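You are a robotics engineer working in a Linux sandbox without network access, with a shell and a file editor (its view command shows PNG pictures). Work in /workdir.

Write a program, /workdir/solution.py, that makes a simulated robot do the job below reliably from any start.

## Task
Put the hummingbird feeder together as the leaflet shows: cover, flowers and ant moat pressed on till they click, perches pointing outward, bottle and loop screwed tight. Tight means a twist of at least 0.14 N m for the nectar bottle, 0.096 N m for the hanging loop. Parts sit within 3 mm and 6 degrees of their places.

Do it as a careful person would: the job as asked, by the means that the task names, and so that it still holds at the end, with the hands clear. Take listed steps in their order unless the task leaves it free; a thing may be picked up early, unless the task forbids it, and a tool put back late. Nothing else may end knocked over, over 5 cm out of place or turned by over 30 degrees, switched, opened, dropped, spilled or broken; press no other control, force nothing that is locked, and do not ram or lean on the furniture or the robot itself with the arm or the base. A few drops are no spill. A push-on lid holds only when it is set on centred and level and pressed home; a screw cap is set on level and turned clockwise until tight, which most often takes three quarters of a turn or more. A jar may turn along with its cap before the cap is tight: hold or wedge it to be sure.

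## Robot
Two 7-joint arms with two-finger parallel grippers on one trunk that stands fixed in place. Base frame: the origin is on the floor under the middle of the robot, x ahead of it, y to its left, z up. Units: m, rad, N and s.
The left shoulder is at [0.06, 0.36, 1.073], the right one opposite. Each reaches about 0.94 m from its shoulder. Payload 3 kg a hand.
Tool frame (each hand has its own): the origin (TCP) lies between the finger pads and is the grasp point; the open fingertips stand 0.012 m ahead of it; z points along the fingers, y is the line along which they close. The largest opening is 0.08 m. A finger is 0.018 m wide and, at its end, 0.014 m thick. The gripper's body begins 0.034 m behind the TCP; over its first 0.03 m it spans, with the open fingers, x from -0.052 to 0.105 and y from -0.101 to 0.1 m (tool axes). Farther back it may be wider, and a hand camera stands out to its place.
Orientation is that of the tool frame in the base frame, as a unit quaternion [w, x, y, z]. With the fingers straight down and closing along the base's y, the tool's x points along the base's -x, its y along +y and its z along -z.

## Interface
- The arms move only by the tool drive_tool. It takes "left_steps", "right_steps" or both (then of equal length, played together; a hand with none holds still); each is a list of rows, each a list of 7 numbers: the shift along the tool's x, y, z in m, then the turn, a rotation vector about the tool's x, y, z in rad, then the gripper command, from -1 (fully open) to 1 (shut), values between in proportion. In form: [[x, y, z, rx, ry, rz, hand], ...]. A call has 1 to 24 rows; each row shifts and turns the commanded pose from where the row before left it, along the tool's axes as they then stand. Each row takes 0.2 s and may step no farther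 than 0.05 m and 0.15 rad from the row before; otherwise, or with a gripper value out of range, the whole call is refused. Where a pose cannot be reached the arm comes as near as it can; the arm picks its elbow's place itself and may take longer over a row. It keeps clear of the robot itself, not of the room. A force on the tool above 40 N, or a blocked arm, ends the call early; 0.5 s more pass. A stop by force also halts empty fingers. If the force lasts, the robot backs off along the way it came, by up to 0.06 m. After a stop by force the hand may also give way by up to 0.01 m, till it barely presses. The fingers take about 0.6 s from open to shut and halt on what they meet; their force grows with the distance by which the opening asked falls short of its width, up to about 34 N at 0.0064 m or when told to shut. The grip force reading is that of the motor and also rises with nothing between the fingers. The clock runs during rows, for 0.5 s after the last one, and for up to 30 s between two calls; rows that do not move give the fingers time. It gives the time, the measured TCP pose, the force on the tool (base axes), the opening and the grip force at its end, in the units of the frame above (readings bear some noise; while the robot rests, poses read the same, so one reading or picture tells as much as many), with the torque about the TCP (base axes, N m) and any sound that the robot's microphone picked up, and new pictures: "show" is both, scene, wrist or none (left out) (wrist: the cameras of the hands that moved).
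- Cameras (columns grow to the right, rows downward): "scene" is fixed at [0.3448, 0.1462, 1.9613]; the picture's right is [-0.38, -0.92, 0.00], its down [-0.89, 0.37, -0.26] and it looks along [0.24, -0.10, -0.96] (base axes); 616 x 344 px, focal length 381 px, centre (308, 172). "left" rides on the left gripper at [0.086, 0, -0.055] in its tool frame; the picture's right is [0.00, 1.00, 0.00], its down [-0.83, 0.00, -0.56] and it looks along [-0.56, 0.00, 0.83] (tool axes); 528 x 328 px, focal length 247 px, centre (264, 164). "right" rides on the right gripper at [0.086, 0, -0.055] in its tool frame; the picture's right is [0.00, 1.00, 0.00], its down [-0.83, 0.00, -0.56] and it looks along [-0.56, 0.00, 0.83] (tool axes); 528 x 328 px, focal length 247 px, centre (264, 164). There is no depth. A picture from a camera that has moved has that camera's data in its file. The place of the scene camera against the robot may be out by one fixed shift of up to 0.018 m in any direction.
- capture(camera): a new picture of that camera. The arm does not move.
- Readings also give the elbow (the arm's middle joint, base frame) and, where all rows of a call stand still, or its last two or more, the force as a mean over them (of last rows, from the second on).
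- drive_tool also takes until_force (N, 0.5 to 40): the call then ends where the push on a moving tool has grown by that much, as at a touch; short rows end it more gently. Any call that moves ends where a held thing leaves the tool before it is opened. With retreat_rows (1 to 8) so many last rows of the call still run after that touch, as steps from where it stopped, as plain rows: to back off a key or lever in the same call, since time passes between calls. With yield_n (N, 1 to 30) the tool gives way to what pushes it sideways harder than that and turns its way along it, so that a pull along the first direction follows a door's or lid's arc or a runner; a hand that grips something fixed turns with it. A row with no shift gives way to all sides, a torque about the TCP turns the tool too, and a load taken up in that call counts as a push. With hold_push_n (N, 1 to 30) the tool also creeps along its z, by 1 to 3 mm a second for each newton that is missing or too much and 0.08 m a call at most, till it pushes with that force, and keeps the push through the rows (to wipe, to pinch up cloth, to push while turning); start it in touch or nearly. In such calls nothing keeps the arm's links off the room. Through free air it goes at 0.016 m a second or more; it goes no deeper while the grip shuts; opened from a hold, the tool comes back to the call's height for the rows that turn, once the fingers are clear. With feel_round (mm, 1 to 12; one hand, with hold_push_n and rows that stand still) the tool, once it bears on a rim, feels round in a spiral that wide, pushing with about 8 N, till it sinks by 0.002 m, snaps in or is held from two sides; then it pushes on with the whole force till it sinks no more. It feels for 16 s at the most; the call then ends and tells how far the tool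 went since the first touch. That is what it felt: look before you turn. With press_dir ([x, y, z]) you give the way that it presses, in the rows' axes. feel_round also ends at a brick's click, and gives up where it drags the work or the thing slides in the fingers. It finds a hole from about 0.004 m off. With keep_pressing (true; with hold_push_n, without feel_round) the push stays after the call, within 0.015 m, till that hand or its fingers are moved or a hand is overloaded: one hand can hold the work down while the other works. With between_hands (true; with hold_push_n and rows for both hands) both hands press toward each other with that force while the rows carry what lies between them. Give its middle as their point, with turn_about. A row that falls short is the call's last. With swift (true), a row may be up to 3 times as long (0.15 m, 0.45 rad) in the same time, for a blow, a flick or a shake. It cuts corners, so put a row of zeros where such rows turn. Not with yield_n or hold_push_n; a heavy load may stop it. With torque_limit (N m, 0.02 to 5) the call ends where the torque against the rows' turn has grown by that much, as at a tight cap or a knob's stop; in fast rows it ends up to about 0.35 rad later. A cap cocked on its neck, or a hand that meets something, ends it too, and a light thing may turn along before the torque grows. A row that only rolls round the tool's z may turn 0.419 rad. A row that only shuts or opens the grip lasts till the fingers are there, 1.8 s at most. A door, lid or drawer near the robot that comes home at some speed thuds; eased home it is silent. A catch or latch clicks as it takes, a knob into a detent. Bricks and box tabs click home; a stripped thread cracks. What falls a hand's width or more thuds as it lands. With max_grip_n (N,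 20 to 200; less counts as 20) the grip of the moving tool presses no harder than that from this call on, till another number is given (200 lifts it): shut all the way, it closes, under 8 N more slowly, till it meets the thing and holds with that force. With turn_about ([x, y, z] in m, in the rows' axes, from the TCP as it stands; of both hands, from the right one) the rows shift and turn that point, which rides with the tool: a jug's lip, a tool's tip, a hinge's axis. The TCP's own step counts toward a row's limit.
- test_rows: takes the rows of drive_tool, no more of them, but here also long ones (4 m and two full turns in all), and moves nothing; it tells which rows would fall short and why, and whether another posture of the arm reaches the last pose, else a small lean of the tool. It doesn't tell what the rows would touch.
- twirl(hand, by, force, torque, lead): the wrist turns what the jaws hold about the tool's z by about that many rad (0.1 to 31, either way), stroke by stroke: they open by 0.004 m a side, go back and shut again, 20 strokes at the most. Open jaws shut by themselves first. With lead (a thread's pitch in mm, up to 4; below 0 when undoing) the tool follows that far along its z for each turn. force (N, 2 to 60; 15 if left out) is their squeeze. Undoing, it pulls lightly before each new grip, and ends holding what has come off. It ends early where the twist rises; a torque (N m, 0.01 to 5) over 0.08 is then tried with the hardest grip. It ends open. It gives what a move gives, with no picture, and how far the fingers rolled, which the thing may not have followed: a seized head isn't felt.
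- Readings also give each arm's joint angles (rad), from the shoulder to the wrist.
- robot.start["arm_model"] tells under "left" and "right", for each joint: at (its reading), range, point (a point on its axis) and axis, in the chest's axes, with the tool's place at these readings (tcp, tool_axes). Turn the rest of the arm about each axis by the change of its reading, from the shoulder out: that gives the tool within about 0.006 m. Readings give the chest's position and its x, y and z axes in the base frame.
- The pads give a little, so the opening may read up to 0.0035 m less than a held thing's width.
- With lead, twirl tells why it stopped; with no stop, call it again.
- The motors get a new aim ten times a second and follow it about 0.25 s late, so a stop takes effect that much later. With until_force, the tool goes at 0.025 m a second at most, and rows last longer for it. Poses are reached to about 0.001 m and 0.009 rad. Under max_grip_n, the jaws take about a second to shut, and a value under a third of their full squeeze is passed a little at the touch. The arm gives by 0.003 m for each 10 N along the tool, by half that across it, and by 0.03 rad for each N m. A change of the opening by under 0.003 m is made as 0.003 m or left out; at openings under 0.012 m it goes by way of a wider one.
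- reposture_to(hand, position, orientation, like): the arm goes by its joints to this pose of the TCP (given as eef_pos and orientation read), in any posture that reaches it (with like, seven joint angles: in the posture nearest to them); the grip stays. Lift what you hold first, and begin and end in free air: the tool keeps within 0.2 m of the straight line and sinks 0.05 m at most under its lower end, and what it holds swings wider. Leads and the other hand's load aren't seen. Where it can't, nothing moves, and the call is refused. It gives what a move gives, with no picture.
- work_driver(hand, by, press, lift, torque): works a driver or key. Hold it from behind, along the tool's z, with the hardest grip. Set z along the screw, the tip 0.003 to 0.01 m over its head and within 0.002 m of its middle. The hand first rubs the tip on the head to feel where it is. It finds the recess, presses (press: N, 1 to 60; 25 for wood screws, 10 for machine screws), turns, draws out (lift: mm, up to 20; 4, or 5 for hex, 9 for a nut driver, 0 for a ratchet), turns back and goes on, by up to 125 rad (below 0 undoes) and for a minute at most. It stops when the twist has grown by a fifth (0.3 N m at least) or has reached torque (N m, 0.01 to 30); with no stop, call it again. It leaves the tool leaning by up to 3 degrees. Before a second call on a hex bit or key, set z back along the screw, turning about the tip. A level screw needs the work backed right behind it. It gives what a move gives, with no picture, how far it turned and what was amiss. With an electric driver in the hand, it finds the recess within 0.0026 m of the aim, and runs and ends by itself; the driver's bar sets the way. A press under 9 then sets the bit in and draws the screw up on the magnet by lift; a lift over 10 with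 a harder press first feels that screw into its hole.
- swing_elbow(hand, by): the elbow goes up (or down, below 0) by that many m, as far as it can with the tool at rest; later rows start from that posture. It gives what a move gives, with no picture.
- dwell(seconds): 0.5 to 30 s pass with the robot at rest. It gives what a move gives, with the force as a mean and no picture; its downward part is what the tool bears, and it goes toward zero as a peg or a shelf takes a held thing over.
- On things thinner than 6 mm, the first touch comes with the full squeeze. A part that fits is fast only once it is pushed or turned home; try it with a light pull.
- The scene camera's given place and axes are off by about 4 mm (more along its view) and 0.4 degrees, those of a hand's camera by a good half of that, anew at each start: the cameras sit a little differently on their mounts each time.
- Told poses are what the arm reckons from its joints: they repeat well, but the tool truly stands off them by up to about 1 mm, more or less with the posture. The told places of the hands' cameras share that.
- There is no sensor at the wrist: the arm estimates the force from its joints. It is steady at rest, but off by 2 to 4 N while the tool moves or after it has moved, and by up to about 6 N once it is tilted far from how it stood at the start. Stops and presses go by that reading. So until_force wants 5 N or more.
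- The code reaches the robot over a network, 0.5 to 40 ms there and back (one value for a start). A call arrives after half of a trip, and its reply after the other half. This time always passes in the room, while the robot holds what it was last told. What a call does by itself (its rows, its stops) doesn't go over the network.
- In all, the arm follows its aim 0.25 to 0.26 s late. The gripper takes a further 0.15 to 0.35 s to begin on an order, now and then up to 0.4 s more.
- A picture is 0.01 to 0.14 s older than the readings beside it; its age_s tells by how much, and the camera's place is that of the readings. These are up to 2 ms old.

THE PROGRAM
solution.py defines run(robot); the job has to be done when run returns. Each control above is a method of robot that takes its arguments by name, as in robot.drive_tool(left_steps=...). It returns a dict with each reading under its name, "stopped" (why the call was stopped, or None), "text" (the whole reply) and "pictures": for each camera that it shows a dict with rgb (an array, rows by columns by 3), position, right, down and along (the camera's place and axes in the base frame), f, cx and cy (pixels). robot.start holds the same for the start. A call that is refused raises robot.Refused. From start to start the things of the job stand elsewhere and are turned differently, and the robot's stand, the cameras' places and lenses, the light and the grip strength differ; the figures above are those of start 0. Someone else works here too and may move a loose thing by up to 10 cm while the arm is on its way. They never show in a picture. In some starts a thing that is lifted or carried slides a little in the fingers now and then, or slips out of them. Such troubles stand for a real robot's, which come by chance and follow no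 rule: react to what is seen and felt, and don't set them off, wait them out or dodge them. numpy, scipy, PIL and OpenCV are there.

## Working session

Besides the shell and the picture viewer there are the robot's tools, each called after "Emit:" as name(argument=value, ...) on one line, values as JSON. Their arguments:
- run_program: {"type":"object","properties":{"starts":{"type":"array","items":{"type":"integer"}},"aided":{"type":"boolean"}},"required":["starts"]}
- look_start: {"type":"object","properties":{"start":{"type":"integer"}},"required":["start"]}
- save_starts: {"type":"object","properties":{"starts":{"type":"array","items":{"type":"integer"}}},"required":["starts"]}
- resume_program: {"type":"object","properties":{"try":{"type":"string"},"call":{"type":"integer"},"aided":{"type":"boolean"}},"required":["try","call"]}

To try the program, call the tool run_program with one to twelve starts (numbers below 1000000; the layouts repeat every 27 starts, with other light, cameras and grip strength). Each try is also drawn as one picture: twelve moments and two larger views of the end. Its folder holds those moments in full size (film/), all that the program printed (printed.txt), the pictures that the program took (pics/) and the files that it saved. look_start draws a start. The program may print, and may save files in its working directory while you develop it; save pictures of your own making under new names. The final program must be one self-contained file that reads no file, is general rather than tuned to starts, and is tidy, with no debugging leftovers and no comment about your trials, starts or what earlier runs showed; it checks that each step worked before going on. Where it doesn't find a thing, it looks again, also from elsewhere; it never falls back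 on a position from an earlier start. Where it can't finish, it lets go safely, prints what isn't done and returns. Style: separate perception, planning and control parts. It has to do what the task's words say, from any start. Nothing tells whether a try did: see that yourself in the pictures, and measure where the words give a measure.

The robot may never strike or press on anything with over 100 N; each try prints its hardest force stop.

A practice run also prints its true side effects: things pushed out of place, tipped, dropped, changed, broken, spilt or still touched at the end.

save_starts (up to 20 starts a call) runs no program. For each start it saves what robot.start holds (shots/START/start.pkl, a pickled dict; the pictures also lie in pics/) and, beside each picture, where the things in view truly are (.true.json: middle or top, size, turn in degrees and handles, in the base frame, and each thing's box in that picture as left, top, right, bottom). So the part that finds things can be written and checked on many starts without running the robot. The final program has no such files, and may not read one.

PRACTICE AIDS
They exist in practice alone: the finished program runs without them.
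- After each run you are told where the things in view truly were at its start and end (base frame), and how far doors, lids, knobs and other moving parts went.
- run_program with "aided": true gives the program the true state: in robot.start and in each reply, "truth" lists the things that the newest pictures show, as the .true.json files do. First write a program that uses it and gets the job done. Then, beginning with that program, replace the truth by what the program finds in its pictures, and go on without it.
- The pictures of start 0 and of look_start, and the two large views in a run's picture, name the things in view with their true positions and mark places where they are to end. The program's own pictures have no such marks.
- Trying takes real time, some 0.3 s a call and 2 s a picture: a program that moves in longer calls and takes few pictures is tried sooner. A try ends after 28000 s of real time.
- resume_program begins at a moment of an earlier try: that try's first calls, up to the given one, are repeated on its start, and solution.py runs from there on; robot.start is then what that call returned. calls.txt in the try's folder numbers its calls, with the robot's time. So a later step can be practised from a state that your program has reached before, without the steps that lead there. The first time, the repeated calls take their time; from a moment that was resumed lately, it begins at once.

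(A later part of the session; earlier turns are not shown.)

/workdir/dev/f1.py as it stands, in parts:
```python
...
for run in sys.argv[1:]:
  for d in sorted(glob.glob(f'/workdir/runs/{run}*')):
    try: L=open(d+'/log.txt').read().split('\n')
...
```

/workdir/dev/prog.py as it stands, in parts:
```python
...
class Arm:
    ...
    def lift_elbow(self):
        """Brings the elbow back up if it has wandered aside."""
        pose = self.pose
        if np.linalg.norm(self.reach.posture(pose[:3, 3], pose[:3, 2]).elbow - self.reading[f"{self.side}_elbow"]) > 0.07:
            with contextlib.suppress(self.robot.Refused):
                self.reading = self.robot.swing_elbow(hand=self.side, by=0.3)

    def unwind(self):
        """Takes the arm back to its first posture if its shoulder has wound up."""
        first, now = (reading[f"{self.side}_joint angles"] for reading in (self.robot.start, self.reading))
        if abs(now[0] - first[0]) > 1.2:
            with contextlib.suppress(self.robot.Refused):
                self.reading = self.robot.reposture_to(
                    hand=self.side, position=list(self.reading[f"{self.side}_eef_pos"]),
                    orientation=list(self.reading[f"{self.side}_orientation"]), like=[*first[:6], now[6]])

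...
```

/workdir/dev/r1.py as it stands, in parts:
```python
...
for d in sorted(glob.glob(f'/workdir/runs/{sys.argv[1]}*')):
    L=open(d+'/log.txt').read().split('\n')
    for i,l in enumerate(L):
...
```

```bash
cd /workdir/dev; cat > verdict.py <<'EOF'
"""usage: verdict.py RUN...  short account of tries from their logs"""
import sys,glob,re
for run in sys.argv[1:]:
    for d in sorted(glob.glob(f'/workdir/runs/{run}*')):
        try: L=open(d+'/log.txt').read().split('\n')
        except OSError: continue
        print(d.split('/')[-1],'moves',sum('MOVE' in l for l in L),'held',sum(' held ' in l for l in L),'swings',sum('swing_elbow' in l for l in L),'searches',sum('  search' in l for l in L))
        last=None; move=''
        for l in L:
            if 'MOVE' in l: move=' '.join(l.split()[2:5])
            if 'SETBACK' in l or 'DONE' in l or 'GAVE' in l or 'reposture' in l or 'inspect' in l or 'strays' in l or 'slid to' in l or ('trimmed' in l and abs(float(l.split()[-1]))>=3) or 'force' in l and 'text' in l and 'stopped' in l and 'grown' not in l and 'until' not in l:
                key=l.split(']',1)[1][:30]
                if key!=last: print('    ',re.sub(' +',' ',l)[:150],'<'+move+'>' if 'SETBACK' in l else '')
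                last=key
EOF
python verdict.py 041
```

```text
041_start10 moves 23 held 15 swings 4 searches 2
     [177] SETBACK a part has slipped out of the left hand <left perch lay>
     [208] inspect perch 4 askew False fitted False [0.724 0.197 0.892] lean 0 err [-0.5 -0.7 1.3] yaw -0.7 tilt 0/0 0.95/528 0.95/528 0.95/528 
     [257] slid to [ 0.8354 -0.1483 0.9063] [0.7, 4.8, 7.3] 
     [271] inspect perch 6 askew False fitted False [ 0.834 -0.122 0.892] lean 0 err [-0.3 0.3 1.3] yaw -0.3 tilt 0/0 0.96/624 0.74/624 0.96/624 
     [672] DONE setbacks 1 t1713 
041_start14 moves 22 held 14 swings 9 searches 2
     [243] SETBACK the feeder is not where it was <right cover seat>
     [386] SETBACK the bottle is not where it was <right bottle lay>
     [420] inspect bottle 6 askew False fitted False [ 0.803 -0.235 0.912] lean 0 err [-0.2 -1.2 -0.3] yaw -90.2 tilt 90/90 0.38/1982 0.28/1992 0.21/1985 
     [691] DONE setbacks 2 t1743 
041_start17 moves 31 held 16 swings 24 searches 2
     [45] SETBACK a part has slipped out of the right hand <right base seat>
     [74] inspect base 4 askew False fitted False [ 0.724 -0.385 0.895] lean 0 err [ 0. 0.3 -1.1] yaw -0.2 tilt 0/0 0.56/1352 0.55/1350 0.55/1347 
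     [307] text ['stopped in row 5 (right hand): the force on the tool passed its limit at 52 N (the readings are from after the stop); the commanded pose  
     [309] SETBACK the flower has shifted between the fingers <right flower seat>
     [346] inspect flower 5 askew False fitted False [0.797 0.05 0.893] lean 0 err [ 1.7 -0.9 -0.8] yaw 0.5 tilt 0/0 0.93/333 0.31/329 0.36/330 
     [398] SETBACK a part has slipped out of the right hand <right flower seat>
     [428] inspect flower 4 askew False fitted False [ 0.714 -0.189 0.893] lean 0 err [ 1.5 0.6 -0.8] yaw -0.3 tilt 0/0 0.38/281 0.51/286 0.45/276 
     [641] slid to [ 0.8857 -0.1873 0.9089] [2.0, 2.4, 5.6] 
     [657] inspect loop 5 askew False fitted False [ 0.94 -0.185 0.893] lean 0 err [ 1.2 0.8 -1.1] yaw -3.4 tilt 106/102 0.83/625 0.37/575 0.82/624 
     [667] slid to [ 0.8874 -0.193 0.9091] [2.9, 1.9, 7.8] 
     [682] inspect loop 5 askew False fitted False [ 0.935 -0.186 0.893] lean 0 err [ 0.2 0.7 -1.1] yaw 1.5 tilt 106/102 0.74/704 0.36/536 0.75/712 
     [692] slid to [ 0.8835 -0.1909 0.904 ] [4.1, 2.0, 8.4] 
     [706] inspect loop 5 askew True fitted False [ 0.927 -0.19 0.898] lean 22 err [-5.7 9.2 2.4] yaw 93.8 tilt 128/102 0.18/543 0.23/530 0.20/633 
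     [714] slid to [ 0.871 -0.2113 0.9028] [6.7, 2.2, 8.1] 
     [727] inspect loop 5 askew False fitted False [ 0.868 -0.205 0.893] lean 0 err [-72.2 -6.4 -1.1] yaw 101.6 tilt 106/106 0.20/560 0.17/578 0.15/701 
     [730] SETBACK the loop is not where it was <right loop lay>
     [756] inspect loop 2 askew False fitted False [ 0.946 -0.193 0.893] lean 0 err [ 0.9 0.4 -1.1] yaw -4.3 tilt 106/106 0.80/252 0.59/207 0.80/251 
     [756] SETBACK no arm can get the loop to its place <right loop lay>
     [903] GAVE UP no arm can get the loop to its place 
041_start19 moves 27 held 19 swings 19 searches 5
     [103] SETBACK a part has slipped out of the right hand <right perch seat>
     [134] inspect perch 4 askew True fitted False [0.559 0.153 0.893] lean 152 err [ 0.5 -0.7 -0.8] yaw 0.2 tilt 152/151 0.37/523 0.56/514 0.27/415 
     [146] SETBACK the fingers missed the perch <left perch lay>
     [176] inspect perch 4 askew True fitted False [0.558 0.153 0.893] lean 152 err [ 0. -1.2 -0.9] yaw -0.4 tilt 152/151 0.31/421 0.33/421 0.29/458 
     [236] inspect perch 4 askew False fitted False [0.532 0.167 0.89 ] lean 0 err [-0.1 -0.8 -0.7] yaw -0.6 tilt 0/0 0.95/519 0.26/506 0.19/489 
     [270] SETBACK the fingers missed the perch <left perch lay>
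     [302] inspect perch 4 askew False fitted False [0.61 0.26 0.89] lean 0 err [-0.8 -0.7 -0.7] yaw -0.9 tilt 0/0 0.21/464 0.22/454 0.50/516 
     [421] SETBACK a part has slipped out of the right hand <right flower seat>
     [450] inspect flower 4 askew True fitted False [0.656 0.034 0.896] lean 72 err [ 1.2 -0.3 0.1] yaw -9.7 tilt 72/73 0.25/280 0.93/275 0.93/275 
     [508] inspect flower 4 askew False fitted False [0.582 0.037 0.893] lean 0 err [ 0.8 -0.3 -0.8] yaw -0.4 tilt 0/0 0.35/283 0.39/279 0.35/280 
     [714] SETBACK a part has slipped out of the right hand <right loop lay>
     [743] inspect loop 4 askew False fitted False [ 0.769 -0.276 0.893] lean 0 err [-0.4 -1.4 -1.1] yaw -3.1 tilt 106/102 0.71/675 0.73/676 0.86/692 
     [890] DONE setbacks 5 t2160 
041_start20 moves 22 held 13 swings 6 searches 2
     [126] SETBACK the base is not where it was <right base seat>
     [160] inspect base 5 askew False fitted False [ 0.868 -0.29 0.899] lean 0 err [-0.4 1.2 2.9] yaw 0.1 tilt 0/0 0.50/1523 0.49/1525 0.51/1543 
     [700] DONE setbacks 1 t1743 
041_start21 moves 20 held 14 swings 5 searches 1
     [103] SETBACK the feeder is not where it was <left perch seat>
     [138] inspect perch 4 askew False fitted False [0.641 0.187 0.89 ] lean 0 err [-0.1 -0.5 -0.7] yaw -0.6 tilt 0/0 0.93/527 0.18/519 0.95/526 
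     [631] DONE setbacks 1 t1611 
041_start22 moves 21 held 12 swings 4 searches 0
     [626] DONE setbacks 0 t1600 
041_start24 moves 20 held 13 swings 6 searches 2
     [36] SETBACK the perch is not where it was <right perch lay>
     [66] inspect perch 4 askew False fitted False [ 0.671 -0.093 0.896] lean 0 err [-0.2 -0.4 5.3] yaw 0.0 tilt 0/0 0.95/523 0.19/457 0.21/497 
     [628] trimmed skew -3.0 
     [634] DONE setbacks 1 t1644 
041_start25 moves 23 held 12 swings 5 searches 0
     [277] SETBACK the fingers missed the flower <right flower seat>
     [307] inspect flower 4 askew False fitted False [ 0.789 -0.197 0.897] lean 0 err [ 0.2 -0.7 3.2] yaw -0.7 tilt 0/0 0.48/203 0.37/196 0.44/196 
     [413] trimmed skew -3.0 
     [593] SETBACK the right arm falls short of its goal <right loop seat>
     [713] trimmed skew -3.0 
     [730] DONE setbacks 2 t1759 
041_start26 moves 19 held 15 swings 6 searches 3
     [269] SETBACK the flower is not seen in its place <left flower seat>
     [644] DONE setbacks 1 t1666 
041_start5 moves 25 held 22 swings 24 searches 6
     [173] SETBACK a part has slipped out of the left hand <left perch lay>
     [203] inspect perch 4 askew False fitted False [0.74 0.143 0.894] lean 0 err [ 0.9 -2.8 5.3] yaw 1.1 tilt 0/151 0.22/471 0.24/508 0.22/458 
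     [213] inspect cover 4 askew False fitted False [ 0.734 -0.064 0.896] lean 0 err [ 0.5 -0. 4. ] yaw -29.3 tilt 0/0 0.97/1038 0.97/1037 0.97/1038 
     [236] SETBACK the perch is not seen in its place <right perch seat>
     [346] SETBACK a part has slipped out of the right hand <right flower seat>
     [376] inspect flower 4 askew True fitted False [0.684 0.137 0.898] lean 63 err [2.5 1.3 1.5] yaw 12.4 tilt 63/73 0.23/302 0.23/279 0.28/276 
     [386] SETBACK a part has slipped out of the left hand <left flower lay>
     [415] inspect flower 4 askew True fitted False [0.678 0.029 0.895] lean 179 0.47/281 0.89/289 0.90/288 
     [429] SETBACK a part has slipped out of the left hand <left flower lay>
     [458] inspect flower 4 askew True fitted False [0.685 0.019 0.894] lean 179 err [0.4 0.1 3.5] yaw -35.5 tilt 179/180 1.00/287 0.41/278 1.00/287 
     [469] SETBACK the fingers missed the flower <right flower lay>
     [498] inspect flower 4 askew True fitted False [0.684 0.019 0.895] lean 178 0.93/289 0.41/283 0.38/284 
     [542] SETBACK a part has slipped out of the right hand <right flower lay>
     [572] inspect flower 4 askew False fitted False [ 0.682 -0.036 0.897] lean 0 err [2.1 0.6 3.2] yaw -0.6 tilt 0/0 0.41/287 0.40/280 0.40/280 
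     [640] SETBACK the perch is not seen in its place <right flower seat>
     [813] SETBACK no arm can get the loop to its place <right moat seat>
     [984] GAVE UP no arm can get the loop to its place 
041_start7 moves 20 held 15 swings 4 searches 3
     [621] DONE setbacks 0 t1586 
```

```bash
cd /workdir/dev; wc -l src/*.py; cat src/00_geometry.py src/10_parts.py
```

```text
   118 src/00_geometry.py
   190 src/10_parts.py
   840 src/20_perception.py
   590 src/30_planning.py
   149 src/40_control.py
   373 src/50_job.py
  2260 total
"""Puts the hummingbird feeder together in the order of its leaflet.

Perception  finds the top, the leaflet and the parts in the hand cameras' pictures.
Planning    chooses grasps, places and ways that the arms reach and that touch nothing else.
Control     moves the arms, picks, presses and screws, and checks every step.

Lengths are in metres and angles in degrees. A pose is a 4 x 4 matrix.
"""
import contextlib
import itertools
import math
from collections import Counter, namedtuple
from functools import cache, cached_property

import cv2
import numpy as np
from scipy.spatial import ConvexHull, KDTree
from scipy.spatial.transform import Rotation

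# ======================================================================================
# Geometry
# ======================================================================================

X, Y, Z = np.eye(3)


def frame(position=(0, 0, 0), axes=np.eye(3)):
    pose = np.eye(4)
    pose[:3, :3], pose[:3, 3] = axes, position
    return pose


def rotation(vector):
    """The rotation matrix of a rotation vector given in rad."""
    return cv2.Rodrigues(np.asarray(vector, float))[0]


def rotation_vector(axes):
    return Rotation.from_matrix(axes).as_rotvec()


def turn(axis, angle):
    return frame(axes=rotation(axis * math.radians(angle)))


def inverse(pose):
    return np.linalg.inv(pose)


def moved(pose, points):
    return points @ pose[:3, :3].T + pose[:3, 3]


def shifted(pose, shift):
    return frame(shift) @ pose


def raised(pose, height):
    return shifted(pose, height * Z)


def turned(pose, angle, centre=None):
    """The pose turned about the vertical through a centre, by default its own origin."""
    centre = pose[:3, 3] if centre is None else centre
    return frame(centre) @ turn(Z, angle) @ frame(-centre) @ pose


def azimuth(vector):
    return math.degrees(math.atan2(vector[1], vector[0]))


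def polar(radius, angle):
    return radius * np.array([math.cos(math.radians(angle)), math.sin(math.radians(angle)), 0])


def wrapped(angle, period=360):
    return (angle + period / 2) % period - period / 2


def unit(vector):
    return vector / max(np.linalg.norm(vector), 1e-12)


def angle_between(a, b):
    return math.degrees(math.acos(np.clip(unit(a) @ unit(b), -1, 1)))


def apart(a, b):
    """The horizontal distance between two points."""
    return math.hypot(a[0] - b[0], a[1] - b[1])


def within(pose, other, distance, angle):
    change = inverse(pose) @ other
    return np.linalg.norm(change[:3, 3]) < distance and np.linalg.norm(rotation_vector(change[:3, :3])) < math.radians(angle)


def box(xs, ys, zs):
    return np.array(list(itertools.product(xs, ys, zs)), float)


def lathe(profile, sides=48):
    """Points on the rings (radius, height) of a body of revolution."""
    a = np.arange(sides) * 2 * np.pi / sides
    return np.vstack([np.c_[r * np.cos(a), r * np.sin(a), np.full(sides, z)] for r, z in profile])


def capsule(a, b, radius):
    k = np.arange(48) + 0.5
    z = 1 - k / 24
    ball = radius * np.c_[np.sqrt(1 - z * z) * np.cos(2.4 * k), np.sqrt(1 - z * z) * np.sin(2.4 * k), z]
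    return np.vstack([ball + a, ball + b])


def around(points, count):
    return [moved(turn(Z, 360 * k / count), points) for k in range(count)]


# ======================================================================================
# The parts of the kit and the gripper
# ======================================================================================

# A convex piece. Only the outlines of sharp pieces are used to measure a pose.
Solid = namedtuple("Solid", "points colour sharp", defaults=[True])

TAB_RADIUS = 0.0738     # of the square pegs on the base's four tabs
PEG_RADIUS = 0.046      # of the four round pegs on the cover
PEG = lathe([(0.0035, 0.010), (0.0035, 0.017)], 24) + PEG_RADIUS * X
SOCKET = lathe([(0.0245, 0.010), (0.0245, 0.027)])      # of the cover, for the bottle
RING_HEIGHT = 0.0252    # of the middle of the loop's ring over the mouth of its nut
RING = [RING_HEIGHT * Z + 0.0115 * np.array([math.cos(a), 0, math.sin(a)]) for a in np.arange(17) * np.pi / 8]


class Kind:
    """A kind of part. Its origin is the middle of its underside as it sits in the feeder."""

    def __init__(self, name, count, colour, symmetry, solids, rest=np.eye(4), spins=(0,), hollow=None):
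        self.name, self.count, self.colour, self.solids = name, count, colour, solids
        self.symmetry = symmetry    # the turn after which it looks the same as it lies; 0 if round
        self.rest = rest            # its pose as it lies, from the point of the top under its middle
        self.spins = spins          # the turns about its own axis in which it lies as well
        self.hollow = hollow        # tells by radius and height where the fingers can reach into it
        self.points = np.vstack([solid.points for solid in solids])
        self.radius = np.linalg.norm(moved(rest, self.points)[:, :2], axis=1).max()

    @cached_property
    def cloud(self):
        """Points a few millimetres apart that fill the part."""
        random = np.random.default_rng(0)
        mixed = [self.points]
        for solid in self.solids:
            a, b = solid.points[random.integers(len(solid.points), size=(2, 3000))]
            mixed.append(a + (b - a) * random.random((3000, 1)))
        mixed = np.vstack(mixed)
        if self.hollow:
            mixed = mixed[~self.hollow(np.hypot(mixed[:, 0], mixed[:, 1]), mixed[:, 2])]
        step = 0.003 if self.radius < 0.035 else 0.007
        return mixed[np.unique(np.round(mixed / step), axis=0, return_index=True)[1]]

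    @cached_property
    def middle(self):
        return self.cloud.mean(axis=0)

    @cached_property
    def rests(self):
        return np.array([self.rest @ turn(Z, spin) for spin in self.spins])

    def lean(self, up):
        """How far the part is from lying as it should, when these directions of its own frame point up."""
        return np.degrees(np.arccos(np.clip(up @ self.rests[:, 2, :3].T, -1, 1).max(axis=-1)))

    def toppled(self, ups):
        """The directions that point up once the part, let go with some others up, has come to rest."""
        hull = self.points[ConvexHull(self.points).vertices] - self.middle
        for _ in range(100):
            lowest = hull[(ups @ hull.T).argmin(axis=1)]
            lever = lowest - ups * (lowest * ups).sum(axis=1, keepdims=True)
            ups = ups + 0.03 * lever / (np.linalg.norm(lever, axis=1, keepdims=True) + 0.0005)
            ups /= np.linalg.norm(ups, axis=1, keepdims=True)
        return ups

    def laid(self, pose, height):
        """The nearest pose in which the part lies as it should on a top at some height."""
        rest = self.rests[(self.rests[:, 2, :3] @ pose[2, :3]).argmax()]
        level = turn(Z, azimuth((pose @ inverse(rest))[:3, 0])) @ self.rest
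        return shifted(level, (moved(pose, self.middle) - moved(level, self.middle)) * (X + Y) + height * Z)


BASE = Kind("base", 1, "red", 90, [
    Solid(lathe([(0.062, 0.025), (0.062, 0.0257)], 96), "red"),
    Solid(lathe([(0.056, 0.001), (0.0612, 0.010), (0.0615, 0.024)]), "red", False),
    *(Solid(tab, "red") for tab in around(box((0.05, 0.0812), (-0.0074, 0.0074), (0, 0.0059)), 4)),
    *(Solid(peg, "red") for peg in around(box((-0.0028, 0.0028), (-0.0028, 0.0028), (0.006, 0.0169))
                                          + TAB_RADIUS * X, 4))],
    hollow=lambda radius, height: (height > 0.002) & (radius < 0.054 + 0.2 * height))
PERCH = Kind("perch", 4, "black", 360, [
    Solid(box((-0.0067, 0.0067), (-0.0068, 0.0068), (0.0002, 0.0166)), "black"),
    Solid(box((0, 0.0265), (-0.0021, 0.0021), (0.0004, 0.0045)), "black"),
    Solid(capsule((0.0265, -0.0155, 0.0025), (0.0265, 0.0155, 0.0025), 0.0025), "black")])
COVER = Kind("cover", 1, "red", 0, [
    Solid(lathe([(0.0628, 0.007), (0.0628, 0.008)], 96), "red"),
    Solid(lathe([(0.058, 0.001), (0.061, 0.010)]), "red", False),
    Solid(SOCKET, "red", False),
    *(Solid(peg, "red", False) for peg in around(PEG, 4))])
FLOWER = Kind("flower", 4, "yellow", 72, [
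    Solid(lathe([(0.0088, 0.0003), (0.0088, 0.0113)], 32), "yellow"),
    *(Solid(petal, "yellow") for petal in around(lathe([(0.006, 0.0123), (0.006, 0.0141)], 24) + 0.0076 * X, 5))])
BOTTLE = Kind("bottle", 1, "clear", 360, [
    Solid(lathe([(0.0212, 0), (0.0212, 0.0194)]), "clear"),
    Solid(lathe([(0.0212, 0.0194), (0.028, 0.0306), (0.028, 0.0932), (0.0209, 0.1059)]), "clear"),
    Solid(lathe([(0.0136, 0.1059), (0.0136, 0.1085)]), "red"),
    Solid(lathe([(0.0035, 0.1085), (0.0035, 0.118)], 24), "red")],
    rest=frame((-0.059, 0, 0.0277)) @ turn(Y, 90), spins=range(0, 360, 5))
MOAT = Kind("moat", 1, "green", 0, [
    Solid(lathe([(0.0216, 0), (0.024, 0.0043), (0.0249, 0.011), (0.0258, 0.0234)], 64), "green"),
    Solid(lathe([(0.003, 0.026), (0.003, 0.035)], 16), "metal", False)])
LOOP = Kind("loop", 1, "black", 360, [
    Solid(lathe([(0.0098, 0), (0.0098, 0.0113)], 24), "black"),
    *(Solid(capsule(a, b, 0.0026), "black") for a, b in zip(RING, RING[1:]))],
    rest=frame((-0.018, 0, 0.0133)) @ turn(Y, 106) @ turn(Z, 90), spins=(0, 12, -12, 24, -24, 180, 192, 168, 204, 156))
KINDS = (BASE, PERCH, COVER, FLOWER, BOTTLE, MOAT, LOOP)

# How a part joins the one it sits on. Lead, entry and rest are its heights over its seat when it first meets that
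# part, when it has surely found its way, and when it has slid on. From there it is left, or pressed till it
# clicks, or screwed down by a depth in so many turns under a press.
Joint = namedtuple("Joint", "onto lead entry rest clicks depth turns press", defaults=[0, False, 0, 0, 0])
JOINTS = {PERCH: Joint(BASE, 0.0116, 0.003),
          COVER: Joint(BASE, 0.008, 0.005, 0.002, clicks=True),
          FLOWER: Joint(COVER, 0.0075, 0.0045, 0.0015, clicks=True),
          BOTTLE: Joint(COVER, 0.0092, 0.0046, depth=0.008, turns=2, press=22),
          MOAT: Joint(BOTTLE, 0.0105, 0.006, 0.0013, clicks=True),
          LOOP: Joint(MOAT, 0.007, 0.004, depth=0.003, turns=3, press=16)}


def seats(kind):
    """The poses at which a part may be put on, in the frame of the part it sits on."""
    if kind is PERCH:
        return [turn(Z, angle) @ frame((TAB_RADIUS, 0, 0.006)) for angle in range(0, 360, 90)]
    if kind is COVER:       # a little anticlockwise, as it gives way when the bottle is tightened
        return [frame(0.022 * Z) @ turn(Z, angle + 1.5) for angle in range(0, 360, 90)]
    if kind is FLOWER:
        return [frame(polar(PEG_RADIUS, angle) + 0.0095 * Z) @ turn(Z, petal)
                for angle in range(0, 360, 90) for petal in range(0, 360, 72)]
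    height = {BOTTLE: 0.018, MOAT: 0.1075, LOOP: 0.029}[kind]
    return [frame(height * Z) @ turn(Z, angle) for angle in range(0, 360, 15)]


class Part:
    def __init__(self, kind, pose, doubtful=False):
        self.kind, self.pose = kind, pose
        self.doubtful = doubtful    # whether it may have fallen since it was last seen from close by
        self.askew = False          # whether it lies on the wrong side, or on another part

    @property
    def position(self):
        return self.pose[:3, 3]

    @property
    def middle(self):
        return moved(self.pose, self.kind.middle)

    @property
    def cloud(self):
        return moved(self.pose, self.kind.cloud)

    @property
    def footing(self):
        """For a part that lies on the top: the level frame under its middle."""
        return self.pose @ inverse(self.kind.rest)

    @property
    def spot(self):
        """For a part that lies on the top: the point under the middle of its bulk."""
        return np.append(self.middle[:2], self.footing[2, 3])

    def solids(self):
        return [solid._replace(points=moved(self.pose, solid.points)) for solid in self.kind.solids]


CAMERA = np.array([0.086, 0, -0.055])       # in the tool's frame
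CAMERA_AIM = np.array([-0.562, 0, 0.827])
FULL_OPENING, SHUT = 0.08, 0.001


def finger_shapes(opening):
    """The fingers' pads and shanks as convex pieces in the tool's frame."""
    pad = box((-0.0095, 0.0095), (-0.0005, 0.0145), (-0.0065, 0.0125))
    shank = np.vstack([box((-0.01, 0.01), (0.007, 0.016), (-0.004,)),
                       box((-0.011, 0.011), (0.011, 0.028), (-0.02, -0.04))])
    return [(piece + opening / 2 * Y) * (1, side, 1) for piece in (pad, shank) for side in (-1, 1)]


def gripper_boxes(opening):
    """The gripper as boxes [box, axis, low or high] in the tool's frame; the first two are the pads."""
    half = opening / 2
    fingers = [((-0.009, 0.009), sorted((side * (half + inner), side * (half + outer))), span)
               for inner, outer, span in ((0, 0.014, (-0.006, 0.012)), (0.008, 0.026, (-0.034, -0.008)))
               for side in (-1, 1)]
    return np.array(fingers + [
        ((-0.021, 0.021), (-0.101, 0.101), (-0.066, -0.034)),       # body
        ((-0.032, 0.032), (-0.101, 0.101), (-0.107, -0.066)),
        ((-0.052, -0.020), (-0.019, 0.019), (-0.078, -0.042)),      # box on its back
        ((0.073, 0.106), (-0.015, 0.015), (-0.078, -0.044)),        # camera
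        ((0.030, 0.080), (-0.005, 0.005), (-0.097, -0.065)),        # camera's stalk
        ((-0.025, 0.025), (-0.090, 0.090), (-0.150, -0.107)),       # wrist
        ((-0.046, 0.046), (-0.046, 0.046), (-0.270, -0.107))])
```

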